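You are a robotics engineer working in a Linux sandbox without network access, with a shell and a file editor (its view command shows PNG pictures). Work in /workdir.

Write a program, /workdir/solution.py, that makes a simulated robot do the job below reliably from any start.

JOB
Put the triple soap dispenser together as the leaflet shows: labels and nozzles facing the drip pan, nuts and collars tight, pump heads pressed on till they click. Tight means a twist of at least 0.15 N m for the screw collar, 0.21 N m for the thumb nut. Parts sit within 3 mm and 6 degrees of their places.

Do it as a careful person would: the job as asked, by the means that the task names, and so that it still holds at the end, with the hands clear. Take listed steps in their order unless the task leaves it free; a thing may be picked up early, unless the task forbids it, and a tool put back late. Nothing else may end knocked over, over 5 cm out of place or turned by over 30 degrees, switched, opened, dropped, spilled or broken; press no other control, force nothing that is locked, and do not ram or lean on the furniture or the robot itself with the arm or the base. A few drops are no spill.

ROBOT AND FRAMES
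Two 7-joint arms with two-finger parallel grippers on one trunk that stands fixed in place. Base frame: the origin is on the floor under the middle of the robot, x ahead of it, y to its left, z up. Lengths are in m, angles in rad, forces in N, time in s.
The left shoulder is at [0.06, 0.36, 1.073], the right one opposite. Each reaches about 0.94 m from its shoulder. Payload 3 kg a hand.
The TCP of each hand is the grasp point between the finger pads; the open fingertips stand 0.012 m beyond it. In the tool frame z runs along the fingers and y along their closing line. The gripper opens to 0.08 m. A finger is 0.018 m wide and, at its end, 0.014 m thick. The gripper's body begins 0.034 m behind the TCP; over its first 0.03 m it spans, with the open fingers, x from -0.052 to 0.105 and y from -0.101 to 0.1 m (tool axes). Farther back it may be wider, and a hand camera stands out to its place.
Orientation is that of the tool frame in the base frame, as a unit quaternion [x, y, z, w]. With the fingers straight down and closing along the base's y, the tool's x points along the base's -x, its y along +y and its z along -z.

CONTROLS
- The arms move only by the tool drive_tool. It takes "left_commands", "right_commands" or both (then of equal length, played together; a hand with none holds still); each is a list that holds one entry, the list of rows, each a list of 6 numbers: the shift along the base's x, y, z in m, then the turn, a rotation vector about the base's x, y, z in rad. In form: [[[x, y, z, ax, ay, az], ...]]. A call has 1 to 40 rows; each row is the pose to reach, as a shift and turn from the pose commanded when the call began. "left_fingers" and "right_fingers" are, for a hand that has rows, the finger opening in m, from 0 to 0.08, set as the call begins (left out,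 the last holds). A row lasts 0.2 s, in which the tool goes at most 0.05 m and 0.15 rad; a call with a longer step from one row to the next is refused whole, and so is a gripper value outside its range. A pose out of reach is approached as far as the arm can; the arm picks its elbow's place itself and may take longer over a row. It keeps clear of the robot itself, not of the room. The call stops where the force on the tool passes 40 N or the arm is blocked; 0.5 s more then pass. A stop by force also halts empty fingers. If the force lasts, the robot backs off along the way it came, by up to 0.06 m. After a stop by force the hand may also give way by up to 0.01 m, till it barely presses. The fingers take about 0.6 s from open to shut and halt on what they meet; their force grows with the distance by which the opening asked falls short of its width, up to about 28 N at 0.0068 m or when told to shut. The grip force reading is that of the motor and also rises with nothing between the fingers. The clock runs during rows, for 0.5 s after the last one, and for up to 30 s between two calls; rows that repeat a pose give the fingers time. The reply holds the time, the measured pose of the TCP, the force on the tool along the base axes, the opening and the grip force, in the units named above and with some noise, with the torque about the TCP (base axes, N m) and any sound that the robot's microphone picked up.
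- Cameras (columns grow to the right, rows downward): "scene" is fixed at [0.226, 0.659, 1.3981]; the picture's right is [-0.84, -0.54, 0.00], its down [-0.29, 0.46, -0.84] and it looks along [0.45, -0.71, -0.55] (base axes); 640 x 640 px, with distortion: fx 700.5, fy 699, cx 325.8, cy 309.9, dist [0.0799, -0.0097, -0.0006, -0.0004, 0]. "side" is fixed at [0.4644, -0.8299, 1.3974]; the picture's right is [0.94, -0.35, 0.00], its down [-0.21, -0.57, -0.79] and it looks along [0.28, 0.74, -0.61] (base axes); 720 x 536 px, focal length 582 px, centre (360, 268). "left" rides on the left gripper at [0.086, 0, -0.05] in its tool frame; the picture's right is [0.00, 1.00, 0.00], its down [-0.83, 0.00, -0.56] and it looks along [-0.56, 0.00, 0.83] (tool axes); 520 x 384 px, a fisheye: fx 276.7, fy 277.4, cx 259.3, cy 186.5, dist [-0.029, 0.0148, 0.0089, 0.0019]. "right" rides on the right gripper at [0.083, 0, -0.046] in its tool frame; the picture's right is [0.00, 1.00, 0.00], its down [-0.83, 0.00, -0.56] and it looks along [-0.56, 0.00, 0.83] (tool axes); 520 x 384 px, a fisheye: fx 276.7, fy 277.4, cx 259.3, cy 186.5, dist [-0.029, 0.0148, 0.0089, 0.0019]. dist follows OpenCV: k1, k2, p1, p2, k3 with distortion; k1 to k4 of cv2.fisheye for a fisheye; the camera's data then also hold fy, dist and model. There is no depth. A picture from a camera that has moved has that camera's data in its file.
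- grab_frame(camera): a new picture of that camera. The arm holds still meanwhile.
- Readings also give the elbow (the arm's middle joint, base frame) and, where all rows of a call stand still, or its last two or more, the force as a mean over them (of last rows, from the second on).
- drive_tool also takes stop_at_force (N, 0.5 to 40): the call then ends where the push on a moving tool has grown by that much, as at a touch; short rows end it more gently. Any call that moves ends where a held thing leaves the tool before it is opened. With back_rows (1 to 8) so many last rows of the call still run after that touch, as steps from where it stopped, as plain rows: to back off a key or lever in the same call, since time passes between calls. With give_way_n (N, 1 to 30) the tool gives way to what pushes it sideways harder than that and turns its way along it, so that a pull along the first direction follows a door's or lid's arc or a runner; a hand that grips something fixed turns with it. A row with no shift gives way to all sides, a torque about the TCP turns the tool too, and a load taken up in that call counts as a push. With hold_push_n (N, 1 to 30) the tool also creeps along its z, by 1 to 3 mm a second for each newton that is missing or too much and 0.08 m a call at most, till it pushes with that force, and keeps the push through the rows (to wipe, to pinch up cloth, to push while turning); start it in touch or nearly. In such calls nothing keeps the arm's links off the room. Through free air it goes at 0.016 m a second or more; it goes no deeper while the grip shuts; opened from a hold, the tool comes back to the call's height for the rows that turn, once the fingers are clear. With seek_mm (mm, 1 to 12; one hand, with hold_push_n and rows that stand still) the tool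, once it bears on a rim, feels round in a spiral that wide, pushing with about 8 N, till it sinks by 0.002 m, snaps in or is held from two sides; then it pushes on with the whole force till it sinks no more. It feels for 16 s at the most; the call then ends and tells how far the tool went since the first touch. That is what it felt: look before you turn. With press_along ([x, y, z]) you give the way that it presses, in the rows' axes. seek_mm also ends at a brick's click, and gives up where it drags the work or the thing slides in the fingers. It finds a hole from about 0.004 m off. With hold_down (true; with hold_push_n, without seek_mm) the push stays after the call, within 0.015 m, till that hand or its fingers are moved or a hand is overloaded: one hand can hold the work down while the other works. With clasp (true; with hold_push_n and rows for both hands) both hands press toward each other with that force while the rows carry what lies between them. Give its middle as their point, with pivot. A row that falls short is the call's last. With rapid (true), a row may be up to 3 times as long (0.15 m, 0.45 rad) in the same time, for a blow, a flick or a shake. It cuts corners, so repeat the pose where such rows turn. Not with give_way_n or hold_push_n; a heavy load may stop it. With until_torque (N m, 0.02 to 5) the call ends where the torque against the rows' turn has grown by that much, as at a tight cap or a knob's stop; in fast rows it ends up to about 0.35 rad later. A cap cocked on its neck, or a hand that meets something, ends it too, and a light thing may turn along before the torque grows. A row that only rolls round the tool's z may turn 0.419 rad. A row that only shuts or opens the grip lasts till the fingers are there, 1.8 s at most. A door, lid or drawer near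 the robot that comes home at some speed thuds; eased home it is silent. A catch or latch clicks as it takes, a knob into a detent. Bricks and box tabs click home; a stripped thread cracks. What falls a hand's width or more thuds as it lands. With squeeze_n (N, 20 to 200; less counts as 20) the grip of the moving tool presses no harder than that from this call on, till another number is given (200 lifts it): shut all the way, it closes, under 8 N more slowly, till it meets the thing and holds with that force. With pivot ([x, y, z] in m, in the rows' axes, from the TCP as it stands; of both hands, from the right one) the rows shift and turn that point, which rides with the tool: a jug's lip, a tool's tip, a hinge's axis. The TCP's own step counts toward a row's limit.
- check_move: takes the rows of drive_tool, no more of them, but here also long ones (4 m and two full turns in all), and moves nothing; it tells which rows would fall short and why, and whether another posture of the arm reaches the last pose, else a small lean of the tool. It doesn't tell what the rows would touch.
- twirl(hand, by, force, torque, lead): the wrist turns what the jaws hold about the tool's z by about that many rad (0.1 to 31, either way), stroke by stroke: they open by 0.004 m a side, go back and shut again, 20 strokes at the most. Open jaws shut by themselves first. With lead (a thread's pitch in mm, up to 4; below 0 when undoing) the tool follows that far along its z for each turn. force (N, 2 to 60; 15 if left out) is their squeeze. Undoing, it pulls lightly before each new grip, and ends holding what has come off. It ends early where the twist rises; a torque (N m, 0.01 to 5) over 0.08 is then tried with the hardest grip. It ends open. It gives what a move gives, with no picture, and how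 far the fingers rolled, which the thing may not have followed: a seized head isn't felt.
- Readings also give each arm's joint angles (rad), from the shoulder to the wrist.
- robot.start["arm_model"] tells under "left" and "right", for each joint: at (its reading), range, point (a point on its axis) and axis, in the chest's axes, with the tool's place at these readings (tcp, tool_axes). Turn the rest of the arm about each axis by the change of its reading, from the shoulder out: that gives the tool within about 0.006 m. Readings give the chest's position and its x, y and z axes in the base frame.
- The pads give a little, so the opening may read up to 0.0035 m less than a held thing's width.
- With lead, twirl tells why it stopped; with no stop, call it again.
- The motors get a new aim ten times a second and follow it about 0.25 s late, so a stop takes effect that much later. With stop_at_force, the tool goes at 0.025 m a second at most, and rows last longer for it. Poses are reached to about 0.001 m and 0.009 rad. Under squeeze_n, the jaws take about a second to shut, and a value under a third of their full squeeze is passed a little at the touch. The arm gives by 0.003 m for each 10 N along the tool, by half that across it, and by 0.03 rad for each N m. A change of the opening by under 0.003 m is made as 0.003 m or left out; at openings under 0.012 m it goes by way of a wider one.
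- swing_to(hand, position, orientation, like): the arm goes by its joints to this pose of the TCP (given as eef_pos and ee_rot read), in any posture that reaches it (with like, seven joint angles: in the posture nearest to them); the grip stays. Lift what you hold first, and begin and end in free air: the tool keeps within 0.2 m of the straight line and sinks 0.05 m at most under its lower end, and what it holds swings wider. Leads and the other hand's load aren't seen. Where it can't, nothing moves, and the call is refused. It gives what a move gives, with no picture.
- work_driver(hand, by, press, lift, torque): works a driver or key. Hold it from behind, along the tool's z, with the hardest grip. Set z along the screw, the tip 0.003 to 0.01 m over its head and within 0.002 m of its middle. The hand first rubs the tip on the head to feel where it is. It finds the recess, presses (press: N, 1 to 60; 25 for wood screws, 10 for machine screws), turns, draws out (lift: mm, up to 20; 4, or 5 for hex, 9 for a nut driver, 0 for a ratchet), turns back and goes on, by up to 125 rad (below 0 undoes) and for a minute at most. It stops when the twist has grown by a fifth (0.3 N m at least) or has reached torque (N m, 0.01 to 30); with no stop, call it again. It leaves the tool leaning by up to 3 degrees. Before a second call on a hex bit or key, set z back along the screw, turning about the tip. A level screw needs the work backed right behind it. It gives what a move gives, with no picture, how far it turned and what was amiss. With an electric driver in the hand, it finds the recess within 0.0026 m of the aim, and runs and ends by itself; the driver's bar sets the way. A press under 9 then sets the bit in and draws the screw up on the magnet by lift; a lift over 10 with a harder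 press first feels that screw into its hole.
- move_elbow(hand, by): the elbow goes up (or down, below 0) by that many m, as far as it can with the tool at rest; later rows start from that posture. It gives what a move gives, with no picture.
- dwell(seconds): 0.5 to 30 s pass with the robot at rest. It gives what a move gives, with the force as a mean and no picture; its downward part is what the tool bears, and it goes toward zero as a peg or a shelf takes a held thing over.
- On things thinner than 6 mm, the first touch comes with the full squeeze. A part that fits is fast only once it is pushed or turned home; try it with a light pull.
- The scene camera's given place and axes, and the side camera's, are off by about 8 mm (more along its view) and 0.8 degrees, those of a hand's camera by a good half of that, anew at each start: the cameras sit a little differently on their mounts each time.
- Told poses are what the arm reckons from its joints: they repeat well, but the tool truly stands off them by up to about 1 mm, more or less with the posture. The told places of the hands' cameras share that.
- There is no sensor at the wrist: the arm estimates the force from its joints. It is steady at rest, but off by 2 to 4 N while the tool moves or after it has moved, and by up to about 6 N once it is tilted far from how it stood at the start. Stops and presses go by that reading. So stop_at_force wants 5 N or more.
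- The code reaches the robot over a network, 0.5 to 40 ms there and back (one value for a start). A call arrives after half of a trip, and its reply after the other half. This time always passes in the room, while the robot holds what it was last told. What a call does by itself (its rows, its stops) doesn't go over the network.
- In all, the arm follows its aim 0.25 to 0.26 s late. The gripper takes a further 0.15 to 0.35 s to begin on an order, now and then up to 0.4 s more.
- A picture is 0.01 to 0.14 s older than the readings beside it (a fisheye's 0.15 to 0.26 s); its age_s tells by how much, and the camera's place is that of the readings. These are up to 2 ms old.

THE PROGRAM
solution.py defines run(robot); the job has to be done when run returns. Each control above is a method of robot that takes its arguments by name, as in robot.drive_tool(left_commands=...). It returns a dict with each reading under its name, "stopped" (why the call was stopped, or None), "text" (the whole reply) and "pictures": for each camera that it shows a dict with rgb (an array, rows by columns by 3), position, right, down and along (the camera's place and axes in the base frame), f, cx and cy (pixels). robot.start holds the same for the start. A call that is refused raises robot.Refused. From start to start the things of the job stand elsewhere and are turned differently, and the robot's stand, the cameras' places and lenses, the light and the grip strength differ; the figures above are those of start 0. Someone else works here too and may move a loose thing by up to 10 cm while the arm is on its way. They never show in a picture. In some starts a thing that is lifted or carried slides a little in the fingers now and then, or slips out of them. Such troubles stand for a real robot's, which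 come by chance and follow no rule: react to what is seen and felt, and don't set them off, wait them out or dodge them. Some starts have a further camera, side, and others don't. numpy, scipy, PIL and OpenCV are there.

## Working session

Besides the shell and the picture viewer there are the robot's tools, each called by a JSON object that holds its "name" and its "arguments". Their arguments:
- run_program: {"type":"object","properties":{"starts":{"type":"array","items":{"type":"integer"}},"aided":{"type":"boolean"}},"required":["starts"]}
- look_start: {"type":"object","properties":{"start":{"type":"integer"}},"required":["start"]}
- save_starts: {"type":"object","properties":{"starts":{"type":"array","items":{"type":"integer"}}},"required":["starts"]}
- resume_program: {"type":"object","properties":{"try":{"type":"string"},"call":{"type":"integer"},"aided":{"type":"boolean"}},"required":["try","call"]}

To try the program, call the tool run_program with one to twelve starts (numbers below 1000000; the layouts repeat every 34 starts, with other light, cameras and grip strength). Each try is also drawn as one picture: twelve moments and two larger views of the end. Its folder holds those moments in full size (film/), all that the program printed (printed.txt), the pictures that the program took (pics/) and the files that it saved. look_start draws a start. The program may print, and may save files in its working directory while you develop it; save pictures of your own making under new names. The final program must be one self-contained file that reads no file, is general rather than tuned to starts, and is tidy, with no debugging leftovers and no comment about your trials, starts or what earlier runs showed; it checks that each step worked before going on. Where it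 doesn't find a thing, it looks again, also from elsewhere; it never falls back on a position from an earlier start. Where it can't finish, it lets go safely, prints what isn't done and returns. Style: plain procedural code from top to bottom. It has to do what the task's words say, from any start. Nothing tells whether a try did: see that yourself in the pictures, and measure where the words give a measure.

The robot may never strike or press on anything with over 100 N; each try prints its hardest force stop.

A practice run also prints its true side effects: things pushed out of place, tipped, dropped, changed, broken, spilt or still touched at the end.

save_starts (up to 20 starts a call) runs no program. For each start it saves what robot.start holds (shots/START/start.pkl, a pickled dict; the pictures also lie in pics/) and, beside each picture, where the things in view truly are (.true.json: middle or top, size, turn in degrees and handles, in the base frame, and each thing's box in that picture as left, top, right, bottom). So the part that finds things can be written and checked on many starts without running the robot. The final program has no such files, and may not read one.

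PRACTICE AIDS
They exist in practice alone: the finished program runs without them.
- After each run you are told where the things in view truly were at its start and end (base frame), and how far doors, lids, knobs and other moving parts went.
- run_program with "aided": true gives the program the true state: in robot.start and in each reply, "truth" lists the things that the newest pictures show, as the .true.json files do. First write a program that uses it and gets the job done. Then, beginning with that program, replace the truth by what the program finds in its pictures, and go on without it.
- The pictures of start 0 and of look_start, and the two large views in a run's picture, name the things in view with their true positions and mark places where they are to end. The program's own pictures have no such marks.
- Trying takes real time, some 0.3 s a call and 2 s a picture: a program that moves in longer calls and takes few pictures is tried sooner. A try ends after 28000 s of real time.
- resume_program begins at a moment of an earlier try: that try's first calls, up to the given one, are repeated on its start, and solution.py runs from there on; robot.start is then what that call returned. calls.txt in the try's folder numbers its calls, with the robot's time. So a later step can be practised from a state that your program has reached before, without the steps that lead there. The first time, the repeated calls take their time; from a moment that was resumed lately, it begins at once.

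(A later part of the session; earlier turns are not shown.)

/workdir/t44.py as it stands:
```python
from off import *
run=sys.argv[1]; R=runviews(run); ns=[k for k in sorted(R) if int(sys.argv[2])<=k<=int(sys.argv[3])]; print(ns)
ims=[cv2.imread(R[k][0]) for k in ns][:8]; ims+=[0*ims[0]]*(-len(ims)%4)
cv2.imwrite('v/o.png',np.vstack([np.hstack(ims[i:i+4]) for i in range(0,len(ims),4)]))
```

{"name": "run_program", "arguments": {"starts": [41,42,44,45,47,48,49,50,51,58,60,67], "aided": true}}

```text
start 41: the program ran to its end; ended at 1905 s after 899 calls; force stops 0; side effects: none; picture: runs/029_start41/film.png
truly, at the start (base frame, m): shampoo flask middle [0.798, 0.089, 0.807], turned 2.0 degrees; dip tube pump middle [0.654, -0.323, 0.818], turned -90.0 degrees; conditioner flask middle [0.666, 0.359, 0.764], turned 100.0 degrees; dip tube pump middle [0.72, -0.323, 0.818], turned -90.0 degrees; body wash flask middle [0.728, 0.125, 0.807], turned -87.0 degrees; dip tube pump middle [0.786, -0.323, 0.818], turned -90.0 degrees; lock bar middle [0.848, -0.1, 0.764], turned -90.0 degrees; drip pan middle [0.605, 0.0, 0.758], turned -90.0 degrees; drip grate middle [0.605, -0.214, 0.773], turned -90.0 degrees; screw collar middle [0.64, 0.153, 0.757], turned -169.0 degrees; pump head middle [0.63, -0.39, 0.759], turned -90.0 degrees; screw collar middle [0.763, 0.227, 0.757], turned 30.0 degrees; pump head middle [0.72, -0.39, 0.759], turned -90.0 degrees; screw collar middle [0.82, 0.215, 0.757], turned -90.0 degrees; pump head middle [0.81, -0.39, 0.759], turned -90.0 degrees; thumb nut middle [0.63, -0.449, 0.757], turned 69.0 degrees
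truly, at the end (base frame, m): shampoo flask middle [0.765, -0.031, 0.819], turned -90.0 degrees; dip tube pump middle [0.765, -0.031, 0.842], turned -153.0 degrees; conditioner flask middle [0.765, -0.101, 0.819], turned -90.0 degrees; dip tube pump middle [0.764, -0.101, 0.842], turned 120.0 degrees; body wash flask middle [0.765, -0.17, 0.819], turned -90.0 degrees; dip tube pump middle [0.765, -0.17, 0.842], turned 123.0 degrees; lock bar middle [0.765, -0.1, 0.856], turned 90.0 degrees; drip pan middle [0.703, -0.1, 0.77], turned -90.0 degrees; drip grate middle [0.704, -0.1, 0.779], turned 90.0 degrees; screw collar middle [0.765, -0.17, 0.873], turned 91.0 degrees; pump head middle [0.745, -0.03, 0.905], turned -92.0 degrees; screw collar middle [0.765, -0.031, 0.873], turned -149.0 degrees; pump head middle [0.745, -0.17, 0.905], turned -91.0 degrees; screw collar middle [0.765, -0.101, 0.873], turned -123.0 degrees; pump head middle [0.744, -0.101, 0.905], turned -90.0 degrees; thumb nut middle [0.764, -0.23, 0.868], turned -176.0 degrees
189 t328 MISHAP the conditioner is not where it was
708 t1628 MISHAP the fingers met something on their way to the head
seated 17 calls 899 real 2556

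start 42: the program ran to its end; ended at 1856 s after 874 calls; force stops 0; side effects: none; picture: runs/029_start42/film.png
truly, at the start (base frame, m): shampoo flask middle [0.82, 0.125, 0.807], turned -86.0 degrees; dip tube pump middle [0.654, -0.323, 0.818], turned -90.0 degrees; conditioner flask middle [0.737, 0.354, 0.764], turned -173.0 degrees; dip tube pump middle [0.72, -0.323, 0.818], turned -90.0 degrees; body wash flask middle [0.728, 0.125, 0.807], turned -87.0 degrees; dip tube pump middle [0.786, -0.323, 0.818], turned -90.0 degrees; lock bar middle [0.848, -0.1, 0.764], turned -90.0 degrees; drip pan middle [0.564, 0.126, 0.758], turned -93.0 degrees; drip grate middle [0.605, -0.214, 0.773], turned -90.0 degrees; screw collar middle [0.669, 0.246, 0.757], turned 89.0 degrees; pump head middle [0.63, -0.39, 0.759], turned -90.0 degrees; screw collar middle [0.658, 0.148, 0.757], turned 18.0 degrees; pump head middle [0.816, -0.365, 0.759], turned -87.0 degrees; screw collar middle [0.811, 0.185, 0.757], turned -98.0 degrees; pump head middle [0.737, -0.473, 0.759], turned -13.0 degrees; thumb nut middle [0.8, -0.464, 0.758], turned 180.0 degrees
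truly, at the end (base frame, m): shampoo flask middle [0.765, -0.03, 0.819], turned -90.0 degrees; dip tube pump middle [0.765, -0.03, 0.842], turned -168.0 degrees; conditioner flask middle [0.765, -0.1, 0.819], turned -89.0 degrees; dip tube pump middle [0.765, -0.1, 0.842], turned 131.0 degrees; body wash flask middle [0.765, -0.17, 0.819], turned -90.0 degrees; dip tube pump middle [0.765, -0.171, 0.842], turned 121.0 degrees; lock bar middle [0.765, -0.099, 0.856], turned 90.0 degrees; drip pan middle [0.703, -0.101, 0.77], turned -90.0 degrees; drip grate middle [0.703, -0.1, 0.779], turned 90.0 degrees; screw collar middle [0.765, -0.03, 0.873], turned 138.0 degrees; pump head middle [0.745, -0.1, 0.905], turned -91.0 degrees; screw collar middle [0.765, -0.17, 0.873], turned 163.0 degrees; pump head middle [0.745, -0.17, 0.905], turned -91.0 degrees; screw collar middle [0.765, -0.1, 0.873], turned -88.0 degrees; pump head middle [0.745, -0.03, 0.905], turned -91.0 degrees; thumb nut middle [0.765, -0.23, 0.868], turned -127.0 degrees
194 t338 MISHAP the body wash slipped out of the fingers
353 t568 MISHAP the nut is not where it was
seated 17 calls 874 real 2510

start 44: the program ran to its end; ended at 1803 s after 874 calls; force stops 0; side effects: none; picture: runs/029_start44/film.png
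truly, at the start (base frame, m): shampoo flask middle [0.841, 0.461, 0.764], turned 10.0 degrees; dip tube pump middle [0.654, -0.223, 0.818], turned -90.0 degrees; conditioner flask middle [0.635, 0.225, 0.807], turned -96.0 degrees; dip tube pump middle [0.72, -0.223, 0.818], turned -90.0 degrees; body wash flask middle [0.715, 0.229, 0.807], turned 78.0 degrees; dip tube pump middle [0.786, -0.223, 0.818], turned -90.0 degrees; lock bar middle [0.848, 0.0, 0.764], turned -90.0 degrees; drip pan middle [0.605, 0.1, 0.758], turned -90.0 degrees; drip grate middle [0.605, -0.114, 0.773], turned -90.0 degrees; screw collar middle [0.673, 0.356, 0.757], turned 101.0 degrees; pump head middle [0.638, -0.34, 0.759], turned -179.0 degrees; screw collar middle [0.74, 0.315, 0.757], turned -90.0 degrees; pump head middle [0.72, -0.29, 0.759], turned -90.0 degrees; screw collar middle [0.8, 0.331, 0.757], turned -47.0 degrees; pump head middle [0.836, -0.326, 0.759], turned 121.0 degrees; thumb nut middle [0.689, -0.351, 0.757], turned 14.0 degrees
truly, at the end (base frame, m): shampoo flask middle [0.765, 0.07, 0.819], turned -90.0 degrees; dip tube pump middle [0.764, 0.07, 0.842], turned 137.0 degrees; conditioner flask middle [0.765, 0.0, 0.819], turned -90.0 degrees; dip tube pump middle [0.765, 0.001, 0.842], turned 19.0 degrees; body wash flask middle [0.765, -0.071, 0.819], turned -90.0 degrees; dip tube pump middle [0.765, -0.07, 0.842], turned 170.0 degrees; lock bar middle [0.764, 0.0, 0.856], turned 90.0 degrees; drip pan middle [0.702, 0.0, 0.77], turned -90.0 degrees; drip grate middle [0.702, 0.0, 0.779], turned -90.0 degrees; screw collar middle [0.765, 0.07, 0.873], turned -79.0 degrees; pump head middle [0.744, 0.07, 0.905], turned -90.0 degrees; screw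 collar middle [0.765, 0.0, 0.873], turned -123.0 degrees; pump head middle [0.745, -0.07, 0.905], turned -92.0 degrees; screw collar middle [0.765, -0.071, 0.873], turned 20.0 degrees; pump head middle [0.745, 0.0, 0.905], turned -89.0 degrees; thumb nut middle [0.765, 0.13, 0.868], turned -125.0 degrees
209 t348 MISHAP the shampoo is not where it was
267 t434 MISHAP the shampoo slipped out of the fingers
seated 17 calls 874 real 2429

start 45: the program ran to its end; ended at 2247 s after 921 calls; force stops 0; side effects: none; picture: runs/029_start45/film.png
truly, at the start (base frame, m): shampoo flask middle [0.82, 0.362, 0.802], turned 136.0 degrees; dip tube pump middle [0.654, -0.273, 0.818], turned -90.0 degrees; conditioner flask middle [0.635, 0.175, 0.807], turned -96.0 degrees; dip tube pump middle [0.72, -0.273, 0.818], turned -90.0 degrees; body wash flask middle [0.713, 0.152, 0.807], turned -18.0 degrees; dip tube pump middle [0.786, -0.273, 0.818], turned -90.0 degrees; lock bar middle [0.848, -0.05, 0.764], turned -90.0 degrees; drip pan middle [0.605, 0.05, 0.758], turned -90.0 degrees; drip grate middle [0.605, -0.164, 0.773], turned -90.0 degrees; screw collar middle [0.731, 0.31, 0.757], turned -97.0 degrees; pump head middle [0.63, -0.34, 0.759], turned -90.0 degrees; screw collar middle [0.673, 0.319, 0.757], turned -88.0 degrees; pump head middle [0.72, -0.34, 0.759], turned -90.0 degrees; screw collar middle [0.783, 0.282, 0.757], turned 7.0 degrees; pump head middle [0.75, -0.423, 0.759], turned 4.0 degrees; thumb nut middle [0.669, -0.384, 0.757], turned 101.0 degrees
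truly, at the end (base frame, m): shampoo flask middle [0.764, 0.02, 0.819], turned -91.0 degrees; dip tube pump middle [0.765, 0.02, 0.842], turned 0.0 degrees; conditioner flask middle [0.764, -0.051, 0.819], turned -90.0 degrees; dip tube pump middle [0.764, -0.051, 0.842], turned 123.0 degrees; body wash flask middle [0.765, -0.12, 0.819], turned -88.0 degrees; dip tube pump middle [0.765, -0.12, 0.842], turned -155.0 degrees; lock bar middle [0.765, -0.049, 0.856], turned 90.0 degrees; drip pan middle [0.703, -0.05, 0.77], turned -90.0 degrees; drip grate middle [0.704, -0.05, 0.779], turned -90.0 degrees; screw collar middle [0.764, -0.051, 0.873], turned -29.0 degrees; pump head middle [0.63, -0.34, 0.759], turned -90.0 degrees; screw collar middle [0.707, 0.175, 0.766], turned -146.0 degrees; pump head middle [0.72, -0.34, 0.759], turned -90.0 degrees; screw collar middle [0.765, -0.12, 0.873], turned 23.0 degrees; pump head middle [0.75, -0.423, 0.759], turned 4.0 degrees; thumb nut middle [0.765, 0.08, 0.868], turned 18.0 degrees
323 t679 MISHAP the nut is not where it was
560 t1261 MISHAP the collar slipped out of the fingers
649 t1491 MISHAP there is no way to move the collar
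681 t1574 MISHAP the fingers did not close on the collar
698 t1594 MISHAP there is no way to move the collar
919 t2243 MISHAP the collar is not where it was
Stopped because the collar is not where it was. Not in place: collar, head, head, head.
seated 13 calls 921 real 3082

start 47: the program ran to its end; ended at 1704 s after 814 calls; force stops 0; side effects: none; picture: runs/029_start47/film.png
truly, at the start (base frame, m): shampoo flask middle [0.794, 0.213, 0.807], turned -70.0 degrees; dip tube pump middle [0.654, -0.223, 0.818], turned -90.0 degrees; conditioner flask middle [0.635, 0.225, 0.807], turned -96.0 degrees; dip tube pump middle [0.72, -0.223, 0.818], turned -90.0 degrees; body wash flask middle [0.787, 0.46, 0.764], turned 167.0 degrees; dip tube pump middle [0.786, -0.223, 0.818], turned -90.0 degrees; lock bar middle [0.848, 0.0, 0.764], turned -90.0 degrees; drip pan middle [0.568, 0.101, 0.758], turned -89.0 degrees; drip grate middle [0.605, -0.114, 0.773], turned -90.0 degrees; screw collar middle [0.657, 0.286, 0.757], turned 103.0 degrees; pump head middle [0.62, -0.33, 0.759], turned -55.0 degrees; screw collar middle [0.722, 0.267, 0.757], turned 115.0 degrees; pump head middle [0.72, -0.29, 0.759], turned -90.0 degrees; screw collar middle [0.795, 0.316, 0.757], turned -31.0 degrees; pump head middle [0.81, -0.29, 0.759], turned -90.0 degrees; thumb nut middle [0.689, -0.341, 0.757], turned 173.0 degrees
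truly, at the end (base frame, m): shampoo flask middle [0.764, 0.07, 0.819], turned -90.0 degrees; dip tube pump middle [0.764, 0.07, 0.842], turned -16.0 degrees; conditioner flask middle [0.764, 0.0, 0.819], turned -90.0 degrees; dip tube pump middle [0.765, 0.0, 0.842], turned 0.0 degrees; body wash flask middle [0.765, -0.07, 0.819], turned -90.0 degrees; dip tube pump middle [0.765, -0.07, 0.842], turned -164.0 degrees; lock bar middle [0.764, -0.001, 0.856], turned 90.0 degrees; drip pan middle [0.703, 0.0, 0.77], turned -90.0 degrees; drip grate middle [0.704, 0.0, 0.779], turned -90.0 degrees; screw collar middle [0.764, 0.07, 0.873], turned 41.0 degrees; pump head middle [0.744, 0.071, 0.905], turned -92.0 degrees; screw collar middle [0.764, 0.0, 0.873], turned 109.0 degrees; pump head middle [0.744, 0.0, 0.905], turned -91.0 degrees; screw collar middle [0.765, -0.07, 0.873], turned -41.0 degrees; pump head middle [0.745, -0.069, 0.905], turned -91.0 degrees; thumb nut middle [0.764, 0.13, 0.868], turned 36.0 degrees
seated 17 calls 814 real 2352

start 48: the program ran to its end; ended at 2293 s after 1074 calls; force stops 0; side effects: none; picture: runs/029_start48/film.png
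truly, at the start (base frame, m): shampoo flask middle [0.819, 0.459, 0.764], turned 78.0 degrees; dip tube pump middle [0.654, -0.223, 0.818], turned -90.0 degrees; conditioner flask middle [0.731, 0.24, 0.807], turned 179.0 degrees; dip tube pump middle [0.72, -0.223, 0.818], turned -90.0 degrees; body wash flask middle [0.707, 0.43, 0.798], turned 26.0 degrees; dip tube pump middle [0.786, -0.223, 0.818], turned -90.0 degrees; lock bar middle [0.848, 0.0, 0.764], turned -90.0 degrees; drip pan middle [0.556, 0.187, 0.757], turned -96.0 degrees; drip grate middle [0.605, -0.114, 0.773], turned -90.0 degrees; screw collar middle [0.814, 0.246, 0.757], turned -118.0 degrees; pump head middle [0.64, -0.35, 0.759], turned 120.0 degrees; screw collar middle [0.72, 0.358, 0.757], turned -113.0 degrees; pump head middle [0.723, -0.268, 0.759], turned -93.0 degrees; screw collar middle [0.766, 0.303, 0.757], turned 3.0 degrees; pump head middle [0.81, -0.29, 0.759], turned -90.0 degrees; thumb nut middle [0.738, -0.327, 0.757], turned 5.0 degrees
truly, at the end (base frame, m): shampoo flask middle [0.765, 0.069, 0.819], turned -90.0 degrees; dip tube pump middle [0.765, -0.07, 0.842], turned 112.0 degrees; conditioner flask middle [0.765, 0.0, 0.819], turned -89.0 degrees; dip tube pump middle [0.766, 0.07, 0.842], turned -165.0 degrees; body wash flask middle [0.764, -0.07, 0.819], turned -91.0 degrees; dip tube pump middle [0.765, -0.001, 0.842], turned -72.0 degrees; lock bar middle [0.765, -0.001, 0.856], turned 90.0 degrees; drip pan middle [0.703, 0.0, 0.77], turned -90.0 degrees; drip grate middle [0.703, -0.001, 0.779], turned -90.0 degrees; screw collar middle [0.764, -0.07, 0.873], turned -127.0 degrees; pump head middle [0.746, 0.069, 0.905], turned -89.0 degrees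; screw collar middle [0.765, 0.069, 0.873], turned -162.0 degrees; pump head middle [0.745, -0.069, 0.905], turned -92.0 degrees; screw collar middle [0.765, 0.0, 0.874], turned 66.0 degrees; pump head middle [0.745, 0.0, 0.905], turned -92.0 degrees; thumb nut middle [0.765, -0.13, 0.868], turned -149.0 degrees
435 t1004 MISHAP the pump slipped out of the fingers
530 t1209 MISHAP the fingers did not close on the pump
611 t1361 MISHAP the pump slipped out of the fingers
743 t1665 MISHAP the collar did not go into its seat
seated 17 calls 1074 real 3175

start 49: the program ran to its end; ended at 1814 s after 858 calls; force stops 0; side effects: none; picture: runs/029_start49/film.png
truly, at the start (base frame, m): shampoo flask middle [0.763, 0.227, 0.807], turned 133.0 degrees; dip tube pump middle [0.654, -0.223, 0.818], turned -90.0 degrees; conditioner flask middle [0.635, 0.225, 0.807], turned -96.0 degrees; dip tube pump middle [0.72, -0.223, 0.818], turned -90.0 degrees; body wash flask middle [0.774, 0.442, 0.764], turned -129.0 degrees; dip tube pump middle [0.786, -0.223, 0.818], turned -90.0 degrees; lock bar middle [0.848, 0.0, 0.764], turned -90.0 degrees; drip pan middle [0.605, 0.1, 0.758], turned -90.0 degrees; drip grate middle [0.605, -0.114, 0.773], turned -90.0 degrees; screw collar middle [0.668, 0.285, 0.757], turned -91.0 degrees; pump head middle [0.627, -0.356, 0.759], turned -158.0 degrees; screw collar middle [0.74, 0.315, 0.757], turned -90.0 degrees; pump head middle [0.712, -0.29, 0.759], turned -53.0 degrees; screw collar middle [0.82, 0.315, 0.757], turned -90.0 degrees; pump head middle [0.832, -0.268, 0.759], turned 4.0 degrees; thumb nut middle [0.714, -0.369, 0.757], turned -30.0 degrees
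truly, at the end (base frame, m): shampoo flask middle [0.765, 0.07, 0.819], turned -90.0 degrees; dip tube pump middle [0.765, 0.07, 0.842], turned -12.0 degrees; conditioner flask middle [0.764, 0.0, 0.819], turned -90.0 degrees; dip tube pump middle [0.765, 0.0, 0.842], turned 18.0 degrees; body wash flask middle [0.764, -0.07, 0.819], turned -90.0 degrees; dip tube pump middle [0.764, -0.069, 0.842], turned 125.0 degrees; lock bar middle [0.765, 0.0, 0.856], turned 90.0 degrees; drip pan middle [0.702, 0.001, 0.77], turned -90.0 degrees; drip grate middle [0.701, 0.001, 0.779], turned -90.0 degrees; screw collar middle [0.765, 0.07, 0.873], turned -155.0 degrees; pump head middle [0.745, 0.071, 0.905], turned -91.0 degrees; screw collar middle [0.764, 0.0, 0.873], turned -153.0 degrees; pump head middle [0.744, -0.069, 0.905], turned -89.0 degrees; screw collar middle [0.764, -0.07, 0.873], turned 157.0 degrees; pump head middle [0.745, 0.0, 0.905], turned -90.0 degrees; thumb nut middle [0.765, -0.13, 0.868], turned -156.0 degrees
633 t1428 MISHAP the collar is not where it was
seated 17 calls 858 real 2549

start 50: the program ran to its end; ended at 1889 s after 868 calls; force stops 0; side effects: none; picture: runs/029_start50/film.png
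truly, at the start (base frame, m): shampoo flask middle [0.837, 0.513, 0.798], turned 175.0 degrees; dip tube pump middle [0.654, -0.123, 0.818], turned -90.0 degrees; conditioner flask middle [0.635, 0.325, 0.807], turned -96.0 degrees; dip tube pump middle [0.72, -0.123, 0.818], turned -90.0 degrees; body wash flask middle [0.72, 0.339, 0.807], turned -108.0 degrees; dip tube pump middle [0.786, -0.123, 0.818], turned -90.0 degrees; lock bar middle [0.848, 0.1, 0.764], turned -90.0 degrees; drip pan middle [0.55, 0.224, 0.755], turned -90.0 degrees; drip grate middle [0.605, -0.014, 0.773], turned -90.0 degrees; screw collar middle [0.637, 0.401, 0.757], turned 46.0 degrees; pump head middle [0.63, -0.19, 0.759], turned -90.0 degrees; screw collar middle [0.83, 0.363, 0.757], turned -142.0 degrees; pump head middle [0.641, -0.261, 0.759], turned -52.0 degrees; screw collar middle [0.66, 0.464, 0.757], turned -72.0 degrees; pump head middle [0.794, -0.189, 0.759], turned 64.0 degrees; thumb nut middle [0.708, -0.191, 0.757], turned -117.0 degrees
truly, at the end (base frame, m): shampoo flask middle [0.765, 0.17, 0.819], turned -90.0 degrees; dip tube pump middle [0.766, 0.17, 0.842], turned -138.0 degrees; conditioner flask middle [0.765, 0.1, 0.819], turned -89.0 degrees; dip tube pump middle [0.765, 0.099, 0.842], turned 166.0 degrees; body wash flask middle [0.765, 0.03, 0.819], turned -90.0 degrees; dip tube pump middle [0.766, 0.029, 0.842], turned -134.0 degrees; lock bar middle [0.766, 0.1, 0.856], turned 90.0 degrees; drip pan middle [0.702, 0.1, 0.77], turned -90.0 degrees; drip grate middle [0.703, 0.101, 0.779], turned -90.0 degrees; screw collar middle [0.765, 0.1, 0.873], turned -32.0 degrees; pump head middle [0.744, 0.1, 0.905], turned -91.0 degrees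; screw collar middle [0.765, 0.17, 0.873], turned -149.0 degrees; pump head middle [0.746, 0.171, 0.905], turned -91.0 degrees; screw collar middle [0.765, 0.03, 0.873], turned -143.0 degrees; pump head middle [0.746, 0.029, 0.905], turned -91.0 degrees; thumb nut middle [0.765, 0.23, 0.868], turned 89.0 degrees
784 t1752 MISHAP the arm fell short
seated 17 calls 868 real 2507

start 51: the program ran to its end; ended at 1794 s after 829 calls; force stops 0; side effects: none; picture: runs/029_start51/film.png
truly, at the start (base frame, m): shampoo flask middle [0.746, 0.458, 0.764], turned 2.0 degrees; dip tube pump middle [0.654, -0.223, 0.818], turned -90.0 degrees; conditioner flask middle [0.635, 0.225, 0.807], turned -96.0 degrees; dip tube pump middle [0.72, -0.223, 0.818], turned -90.0 degrees; body wash flask middle [0.754, 0.225, 0.807], turned 117.0 degrees; dip tube pump middle [0.786, -0.223, 0.818], turned -90.0 degrees; lock bar middle [0.848, 0.0, 0.764], turned -90.0 degrees; drip pan middle [0.605, 0.1, 0.758], turned -90.0 degrees; drip grate middle [0.605, -0.114, 0.773], turned -90.0 degrees; screw collar middle [0.652, 0.295, 0.757], turned 110.0 degrees; pump head middle [0.63, -0.29, 0.759], turned -90.0 degrees; screw collar middle [0.664, 0.369, 0.757], turned -41.0 degrees; pump head middle [0.834, -0.272, 0.759], turned 21.0 degrees; screw collar middle [0.82, 0.315, 0.757], turned -90.0 degrees; pump head middle [0.659, -0.361, 0.759], turned -106.0 degrees; thumb nut middle [0.81, -0.358, 0.758], turned 123.0 degrees
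truly, at the end (base frame, m): shampoo flask middle [0.764, 0.07, 0.819], turned -90.0 degrees; dip tube pump middle [0.763, 0.069, 0.842], turned -18.0 degrees; conditioner flask middle [0.764, 0.0, 0.819], turned -90.0 degrees; dip tube pump middle [0.763, 0.0, 0.842], turned 61.0 degrees; body wash flask middle [0.764, -0.07, 0.819], turned -90.0 degrees; dip tube pump middle [0.764, -0.07, 0.842], turned -157.0 degrees; lock bar middle [0.765, 0.001, 0.856], turned 90.0 degrees; drip pan middle [0.702, 0.001, 0.77], turned -90.0 degrees; drip grate middle [0.702, -0.001, 0.779], turned -90.0 degrees; screw collar middle [0.764, 0.07, 0.873], turned 74.0 degrees; pump head middle [0.743, 0.0, 0.905], turned -90.0 degrees; screw collar middle [0.764, -0.07, 0.874], turned -3.0 degrees; pump head middle [0.743, -0.071, 0.905], turned -90.0 degrees; screw collar middle [0.764, 0.0, 0.874], turned -144.0 degrees; pump head middle [0.743, 0.069, 0.905], turned -90.0 degrees; thumb nut middle [0.764, -0.13, 0.868], turned -80.0 degrees
seated 17 calls 829 real 2522

start 58: the program ran to its end; ended at 1953 s after 903 calls; force stops 0; side effects: none; picture: runs/029_start58/film.png
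truly, at the start (base frame, m): shampoo flask middle [0.86, 0.161, 0.807], turned 162.0 degrees; dip tube pump middle [0.654, -0.273, 0.818], turned -90.0 degrees; conditioner flask middle [0.74, 0.15, 0.807], turned -78.0 degrees; dip tube pump middle [0.72, -0.273, 0.818], turned -90.0 degrees; body wash flask middle [0.671, 0.397, 0.764], turned -111.0 degrees; dip tube pump middle [0.786, -0.273, 0.818], turned -90.0 degrees; lock bar middle [0.848, -0.05, 0.764], turned -90.0 degrees; drip pan middle [0.605, 0.05, 0.758], turned -90.0 degrees; drip grate middle [0.605, -0.164, 0.773], turned -90.0 degrees; screw collar middle [0.66, 0.265, 0.757], turned -90.0 degrees; pump head middle [0.642, -0.328, 0.759], turned 68.0 degrees; screw collar middle [0.808, 0.315, 0.757], turned 92.0 degrees; pump head middle [0.732, -0.329, 0.759], turned 101.0 degrees; screw collar middle [0.81, 0.233, 0.757], turned 23.0 degrees; pump head middle [0.834, -0.376, 0.757], turned 1.0 degrees; thumb nut middle [0.667, -0.379, 0.757], turned -83.0 degrees
truly, at the end (base frame, m): shampoo flask middle [0.765, 0.02, 0.819], turned -90.0 degrees; dip tube pump middle [0.765, 0.02, 0.842], turned 49.0 degrees; conditioner flask middle [0.765, -0.049, 0.819], turned -90.0 degrees; dip tube pump middle [0.766, -0.05, 0.842], turned 124.0 degrees; body wash flask middle [0.765, -0.12, 0.819], turned -90.0 degrees; dip tube pump middle [0.765, -0.12, 0.842], turned 113.0 degrees; lock bar middle [0.764, -0.051, 0.856], turned 90.0 degrees; drip pan middle [0.703, -0.049, 0.77], turned -90.0 degrees; drip grate middle [0.703, -0.05, 0.779], turned -90.0 degrees; screw collar middle [0.765, 0.02, 0.873], turned 168.0 degrees; pump head middle [0.745, -0.12, 0.905], turned -90.0 degrees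; screw collar middle [0.765, -0.12, 0.873], turned -19.0 degrees; pump head middle [0.745, -0.05, 0.905], turned -89.0 degrees; screw collar middle [0.765, -0.049, 0.873], turned -76.0 degrees; pump head middle [0.745, 0.02, 0.905], turned -90.0 degrees; thumb nut middle [0.764, -0.18, 0.868], turned -79.0 degrees
194 t330 MISHAP the conditioner slipped out of the fingers
505 t1116 MISHAP the collar is not where it was
seated 17 calls 903 real 2584

start 60: the program ran to its end; ended at 1944 s after 923 calls; force stops 0; side effects: none; picture: runs/029_start60/film.png
truly, at the start (base frame, m): shampoo flask middle [0.862, 0.192, 0.807], turned 153.0 degrees; dip tube pump middle [0.654, -0.223, 0.818], turned -90.0 degrees; conditioner flask middle [0.635, 0.225, 0.807], turned -96.0 degrees; dip tube pump middle [0.72, -0.223, 0.818], turned -90.0 degrees; body wash flask middle [0.741, 0.219, 0.807], turned 158.0 degrees; dip tube pump middle [0.786, -0.223, 0.818], turned -90.0 degrees; lock bar middle [0.848, 0.0, 0.764], turned -90.0 degrees; drip pan middle [0.605, 0.1, 0.758], turned -90.0 degrees; drip grate middle [0.605, -0.114, 0.773], turned -90.0 degrees; screw collar middle [0.629, 0.368, 0.757], turned 45.0 degrees; pump head middle [0.626, -0.362, 0.759], turned -125.0 degrees; screw collar middle [0.728, 0.345, 0.757], turned -146.0 degrees; pump head middle [0.734, -0.286, 0.759], turned -50.0 degrees; screw collar middle [0.808, 0.314, 0.757], turned -20.0 degrees; pump head middle [0.81, -0.29, 0.759], turned -90.0 degrees; thumb nut middle [0.72, -0.35, 0.757], turned -90.0 degrees
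truly, at the end (base frame, m): shampoo flask middle [0.765, 0.07, 0.819], turned -90.0 degrees; dip tube pump middle [0.765, 0.07, 0.842], turned -21.0 degrees; conditioner flask middle [0.764, 0.0, 0.819], turned -90.0 degrees; dip tube pump middle [0.765, 0.0, 0.842], turned 45.0 degrees; body wash flask middle [0.765, -0.07, 0.819], turned -90.0 degrees; dip tube pump middle [0.765, -0.07, 0.842], turned 123.0 degrees; lock bar middle [0.764, 0.001, 0.856], turned 90.0 degrees; drip pan middle [0.702, -0.001, 0.77], turned -90.0 degrees; drip grate middle [0.702, -0.001, 0.779], turned -90.0 degrees; screw collar middle [0.764, 0.0, 0.873], turned -92.0 degrees; pump head middle [0.745, 0.07, 0.905], turned -90.0 degrees; screw collar middle [0.765, 0.07, 0.873], turned 164.0 degrees; pump head middle [0.745, -0.07, 0.905], turned -90.0 degrees; screw collar middle [0.765, -0.07, 0.873], turned -134.0 degrees; pump head middle [0.745, 0.0, 0.905], turned -91.0 degrees; thumb nut middle [0.764, -0.13, 0.868], turned 167.0 degrees
129 t224 MISHAP there is no way to move the bar
526 t1147 MISHAP the arm fell short
seated 17 calls 923 real 2750

start 67: the program ran to its end; ended at 1804 s after 842 calls; force stops 0; side effects: none; picture: runs/029_start67/film.png
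truly, at the start (base frame, m): shampoo flask middle [0.773, 0.457, 0.764], turned -103.0 degrees; dip tube pump middle [0.654, -0.223, 0.818], turned -90.0 degrees; conditioner flask middle [0.635, 0.225, 0.807], turned -96.0 degrees; dip tube pump middle [0.72, -0.223, 0.818], turned -90.0 degrees; body wash flask middle [0.728, 0.209, 0.807], turned 68.0 degrees; dip tube pump middle [0.786, -0.223, 0.818], turned -90.0 degrees; lock bar middle [0.848, 0.0, 0.764], turned -90.0 degrees; drip pan middle [0.605, 0.1, 0.758], turned -90.0 degrees; drip grate middle [0.605, -0.114, 0.773], turned -90.0 degrees; screw collar middle [0.652, 0.343, 0.757], turned 146.0 degrees; pump head middle [0.63, -0.29, 0.759], turned -90.0 degrees; screw collar middle [0.76, 0.309, 0.757], turned 54.0 degrees; pump head middle [0.72, -0.29, 0.759], turned -90.0 degrees; screw collar middle [0.821, 0.272, 0.757], turned -46.0 degrees; pump head middle [0.635, -0.343, 0.759], turned -56.0 degrees; thumb nut middle [0.805, -0.304, 0.757], turned 78.0 degrees
truly, at the end (base frame, m): shampoo flask middle [0.766, 0.069, 0.819], turned -90.0 degrees; dip tube pump middle [0.765, 0.069, 0.842], turned 132.0 degrees; conditioner flask middle [0.765, -0.001, 0.819], turned -90.0 degrees; dip tube pump middle [0.765, 0.0, 0.842], turned -163.0 degrees; body wash flask middle [0.765, -0.07, 0.819], turned -90.0 degrees; dip tube pump middle [0.765, -0.07, 0.842], turned -162.0 degrees; lock bar middle [0.764, -0.001, 0.856], turned 90.0 degrees; drip pan middle [0.703, 0.001, 0.77], turned -90.0 degrees; drip grate middle [0.703, 0.0, 0.779], turned -90.0 degrees; screw collar middle [0.766, 0.069, 0.873], turned 136.0 degrees; pump head middle [0.745, -0.07, 0.905], turned -91.0 degrees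; screw collar middle [0.765, -0.001, 0.873], turned -7.0 degrees; pump head middle [0.745, 0.0, 0.905], turned -92.0 degrees; screw collar middle [0.765, -0.07, 0.873], turned -14.0 degrees; pump head middle [0.745, 0.069, 0.905], turned -90.0 degrees; thumb nut middle [0.765, 0.13, 0.868], turned 26.0 degrees
seated 17 calls 842 real 2607
```

```bash
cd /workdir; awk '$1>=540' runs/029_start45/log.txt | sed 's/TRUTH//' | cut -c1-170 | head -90
```

```text
543 t1232 base 0.75 [0.203 0.321 -0.014] -0.05086 [0.764 -0.049 0.750]
543 t1232 confirm collar 0.55 1.00 0.24 [0.8 -0.6 1.1] (err [-0.8 0.1 1.7] tilt 0/0)
543 t1232 home collar True 1.12
543 t1232 PLAN collar left 0.76 seat [0.077 -0.193 -0.978 0.671 0.320 0.768] [0.147 -0.147 -0.978 0.765 -0.049 0.889] 0.0353
551 t1250 confirm collar 0.74 0.73 0.55 [0.6 -1.2 0.1] (err [0.801 -0.501 0.671] tilt 0/0)
555 t1254 confirm collar 0.61 0.50 0.45 [-0.3 -0.8 1.1] (err [0.5 -1.3 1.8] tilt 0/0)
557 t1257 gripped collar 0.0353 0.0353 36.10 [-1.6 -0.4 -1.5]
560 t1259 HEARD drive_tool heard: thud stopped in row 8 (left hand): the held thing lef
560 t1259 STOP drive_tool stopped in row 8 (left hand): the held thing left the tool; the commanded pose is now the measured one
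560 t1261 MISHAP the collar slipped out of the fingers
577 t1282 found collar 0.23 (err [0.6 1.5 0.3] tilt 88/90)
593 t1334 found collar 0.50 (err [206.1 21.8 -4.2] tilt 103/90)
593 t1334 PLAN collar left 0.78 seat [-0.110 -0.177 -0.978 0.732 0.311 0.767] [0.147 -0.147 -0.978 0.766 -0.049 0.889] 0.0353
599 t1359 confirm collar 0.71 0.74 0.60 [-0.7 -1.5 0.0] (err [-0.251 -0.501 0.616] tilt 0/0)
603 t1363 confirm collar 0.48 0.56 0.36 [-0.308 -0.949 0.285] (err [-0.6 -1.5 0.9] tilt 0/0)
605 t1366 gripped collar 0.035 0.0353 35.80 [-2.2 -1.0 -0.5]
611 t1374 held collar 0.70 [0.120 -0.348 -0.947] [-0.154 0.210 0.211] (err [1.4 -1.3 1.2] tilt 0/0) 0.035
613 t1378 lowered collar 1.95 True [0.0000 0.0000]
617 t1383 confirm collar 0.50 0.99 0.39 [0.2 -1.1 0.1] (err [2.0 -0.3 0.3] tilt 0/0)
625 t1396 confirm collar 0.68 0.97 0.35 [0.2 1.6 0.0] (err [0.5 1.3 0.8] tilt 0/0)
629 t1401 confirm collar 0.48 0.92 0.29 [-0.214 0.276 0.051] (err [0.3 1.6 0.9] tilt 0/0)
630 t1443 twirl collar  10.00 [-1.9 -1.1 -3.9]
632 t1444 STOP twirl the twist at the wrist rose to the torque asked for
632 t1471 twirl collar torque asked for 2.53 [-0.9 -0.5 -6.5]
649 t1491 base 0.80 [0.110 -0.155 -0.013] 0.03549 [0.765 -0.049 0.750]
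649 t1491 confirm collar 0.56 1.00 0.23 [-0.914 -1.069 0.767] (err [0.5 1.4 1.4] tilt 0/0)
649 t1491 home collar True 0.77
649 t1491 MISHAP there is no way to move the collar
669 t1526 found collar 0.36 (err [26.7 140.6 1.4] tilt 89/0)
669 t1526 PLAN collar left 3.37 spare [-0.001 0.020 -1.000 0.791 0.090 0.874] [-0.015 0.014 -1.000 0.616 0.065 0.767] 0.017
675 t1567 confirm collar 0.52 0.97 0.43 [7.8 -2.2 -0.4] (err [34.5 138.4 1.1] tilt 89/0)
679 t1572 confirm collar 0.37 0.81 0.21 [1.0 -2.2 -0.1] (err [35.5 136.2 1.0] tilt 89/0)
681 t1574 gripped collar 0 0.017 25.50 [-0.600 0.200 -1.000]
681 t1574 MISHAP the fingers did not close on the collar
698 t1594 found collar 0.42 (err [193.9 -12.8 -5.8] tilt 70/90)
698 t1594 MISHAP there is no way to move the collar
714 t1632 found collar 0.31 (err [194.2 -13.5 -5.0] tilt 69/90)
714 t1632 MISHAP there is no way to move the collar
731 t1686 found collar 0.30 (err [193.7 -13.5 -4.6] tilt 69/90)
747 t1736 found collar 0.34 (err [67.0 -79.5 7.8] tilt 70/90)
747 t1736 MISHAP there is no way to move the collar
763 t1784 found collar 0.45 (err [190.8 -15.3 -4.4] tilt 58/90)
763 t1784 MISHAP there is no way to move the collar
780 t1822 found collar 0.29 (err [193.9 -13.4 -4.6] tilt 69/90)
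796 t1872 found collar 0.35 (err [67.0 -79.4 7.8] tilt 70/90)
796 t1872 MISHAP there is no way to move the collar
812 t1913 found collar 0.43 (err [190.3 -13.0 -3.8] tilt 58/90)
812 t1913 MISHAP there is no way to move the collar
829 t1954 found collar 0.30 (err [193.5 -13.3 -3.6] tilt 69/90)
845 t2003 found collar 0.31 (err [66.5 -78.4 10.2] tilt 69/90)
845 t2003 MISHAP there is no way to move the collar
862 t2054 found collar 0.44 (err [191.3 -12.7 -5.0] tilt 58/90)
862 t2054 MISHAP there is no way to move the collar
879 t2092 found collar 0.30 (err [193.9 -13.3 -4.3] tilt 69/90)
898 t2149 found collar 0.33 (err [190.5 -13.1 -5.2] tilt 56/90)
898 t2149 MISHAP there is no way to move the collar
914 t2201 found collar 0.34 (err [-208.5 249.2 -17.3] tilt 155/90)
914 t2201 PLAN collar left 6.95 spare [-0.133 -0.070 -0.989 0.496 0.424 0.755] [-0.071 0.133 -0.989 0.616 0.033 0.770] 0.0353
919 t2243 confirm collar 0.13 0.64 0.01561 [-0.714 -0.179 0.006] (err [-209.2 249.0 -17.3] tilt 155/90)
919 t2243 MISHAP the collar is not where it was
```

```bash
cd /workdir && python t44.py 029_start45 560 700 && sed -n 177,284p src/e_find.py
```

```text
[566, 572, 577, 582, 587, 593, 599, 603, 611, 617, 625, 629, 638, 644, 649, 658, 663, 669, 675, 679, 687, 693, 698]
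def guess_poses(part, views, others, ledge):
    """Rough poses in which the part may rest on the table or the mat, or on a ledge that high above the mat."""
    kind, mat = part['kind'], state['mat']['pose']
    local = apply(np.linalg.inv(mat), CELLS)
    on_table = (abs(local[..., 1]) < 0.6) & (local[..., 0] > -0.255) & (local[..., 0] < 0.15)
    cells, ground = CELLS, ground_height(CELLS, ledge + 0.005)
    allowed = room_around((CELLS + ground[..., None] * UP).reshape(-1, 3), [dict(state['mat'], kind='backdrop')]).reshape(ground.shape) > 0.006
    if ledge:
        near = abs(local[0, :, 1]) < 0.33
        allowed &= cv2.dilate(np.uint8(ground > mat[2, 3] + ledge - 0.005), np.ones((15, 15))) > 0
        cells, on_table, allowed, ground = CELLS[:, near], on_table[:, near], allowed[:, near], np.array(mat[2, 3] + ledge)
    masks = [uncovered(view, others, ledge and ground + 0.006) for view in views]
    guesses = []
    for rest in RESTS[kind] + TUMBLES.get(kind, []) * part['fallen']:
        rotation = rest_rotation(rest)
        heights = SKIN[kind] @ rotation[2]
        cut = np.clip(np.percentile(heights, 40 if kind == 'pump' else 70), heights.min() + 0.004, heights.min() + 0.03)
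        levels = (0.01, 0.7 * np.ptp(heights)) if kind == 'flask' else (cut - heights.min(),)
        occupied = on_table * np.min([occupancy(part, views, masks, cells + (ground + level)[..., None] * UP) for level in levels], axis=0)
        yaws = np.radians(range(0, rest[2], 4 if kind in ('bar', 'pan', 'grate', 'pump') else 10))
        guesses += [(score, pose(cells[cell] + (ledge and ground - heights.min()) * UP, turned))
                    for score, cell, turned in best_matches(occupied, SHAPES[kind]['solids'], rotation, cut, yaws, allowed)]
    if kind == 'pump':
        guesses += [(score, turned_about(place, place[:3, 3], turn(UP, np.pi))) for score, place in guesses]
    best = max(score for score, _ in guesses)
    return [place for score, place in guesses if score >= best - 0.4 * abs(best)]


def search(part, views, others, ledge=0):
    """Looks for a part that rests on the ground or on a ledge. Returns it in the pose that scores best."""
    trials = []
    for place, reaches in itertools.product(guess_poses(part, views, others, ledge), [(5, 4, 3), None] if ledge else [(5, 4, 3)]):
        trial = dict(part, pose=set_down(dict(part, pose=place)))
        chosen = best_views(trial, views, others)
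        if not ledge:
            slide_onto_colour(trial, chosen, others)
        settle(trial, chosen, others, reaches)
        trials.append(trial)
    polished = []
    for trial in sorted(trials, key=score_of, reverse=True)[:3 if ledge else 4]:
        trial = polish(trial, views, others)
        if ledge:
            chosen = best_views(trial, views, others)
            trial['score'] *= np.clip(stands_out(trial, chosen, others) / 0.4, 0, 1.4 if len(chosen) > 1 else 0.7)
        polished.append(trial)
        if trial['score'] > (0.52 if part['fallen'] and not ledge else 0.33):
            break
    return max(polished, key=score_of)


def slide_onto_colour(part, views, others):
    """Shifts and turns a part over the ground until the pictures show its colour all over it."""
    centre = middle(part)
    skin = apply(part['pose'], state['random'].choice(SKIN[part['kind']], 200))
    seen = [skin[visible(view, skin, others)] - centre for view in views]
    images = [cv2.GaussianBlur(likeness(view, part), (0, 0), 1.5) for view in views]
    best, spread = np.zeros(3), np.array([0.01, 0.01, 0.028 / np.max(np.linalg.norm((skin - centre)[:, :2], axis=1))])
    for shrink in (1, 0.6, 0.3, 0.15):
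        steps = best + shrink * spread * np.vstack([np.zeros(3), state['random'].uniform(-1, 1, (400, 3))])
        turns = Rotation.from_rotvec(-steps[:, 2:] * UP).as_matrix()
        scores = sum(sample(image, project(view, points @ turns + centre + (steps * (1, 1, 0))[:, None])).sum(1)
                     for view, image, points in zip(views, images, seen) if len(points))
        best = steps[np.argmax(scores)]
    part['pose'] = shifted(turned_about(part['pose'], centre, turn(UP, best[2])), best * (1, 1, 0))
    part['pose'] = set_down(part)


def levelling(rotation):
    """The turn that sets the most upright of the rotation's axes exactly upright, and its angle."""
    axis = rotation[:, np.argmax(abs(rotation[2]))]
    error = np.cross(axis, np.sign(axis[2]) * UP)
    angle = np.arcsin(np.linalg.norm(error))
    return turn(unit(error), angle), angle


def settle(part, views, others, reaches):
    """Fits a resting part's pose from a rough one and scores it by its edges, its colour and its height."""
    tilt = 0.02 if part['kind'] in ('pan', 'nut', 'collar') else 0.07
    fit(part, views, others, (0.005, 0.005, 0.003, tilt, tilt, 0.15), reaches)
    level, angle = levelling(part['pose'][:3, :3])
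    if angle < 0.07:
        part['pose'], tilt = turned_about(part['pose'], middle(part), level), 0.001
    fit(part, views, others, (0.002, 0.002, 0.002, tilt, tilt, 0.1), (2, 1.5))
    skin, ground = skin_and_ground(part)
    off_ground = max(0, abs(np.min(skin[:, 2] - ground)) - 0.005)
    buried = max(0, -room_around(skin, [thing for thing in others if thing.get('mounted')]).min() - 0.004)
    rate(part, views, others)
    part['score'] /= 1 + ((off_ground + buried) / 0.004) ** 2


def polish(part, views, others):
    """Fits the part again from poses near its own and returns the best fit."""
    views = best_views(part, views, others)
    settle(part, views, others, (3,))
    radius = np.max(np.linalg.norm((apply(part['pose'], SKIN[part['kind']]) - middle(part))[:, :2], axis=1))
    for attempt in range(24):
        if part['score'] > (0.5 if attempt < 6 else 0.38):
            break
        step = state['random'].normal(size=6) * (0.003, 0.003, 0.002, 0.12, 0.12, 0.013 / radius)
        trial = dict(part, pose=shifted(turned_about(part['pose'], middle(part), turn(step[3:], 1)), step[:3]))
        if attempt % 2 == 0 or attempt < 6 and part['kind'] == 'pan':
            trial['pose'] = set_down(trial)
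        settle(trial, views, others, None if attempt % 3 == 1 else (5, 4, 3))
        if trial['score'] > part['score'] + 0.015:
            part = trial
    return part
```

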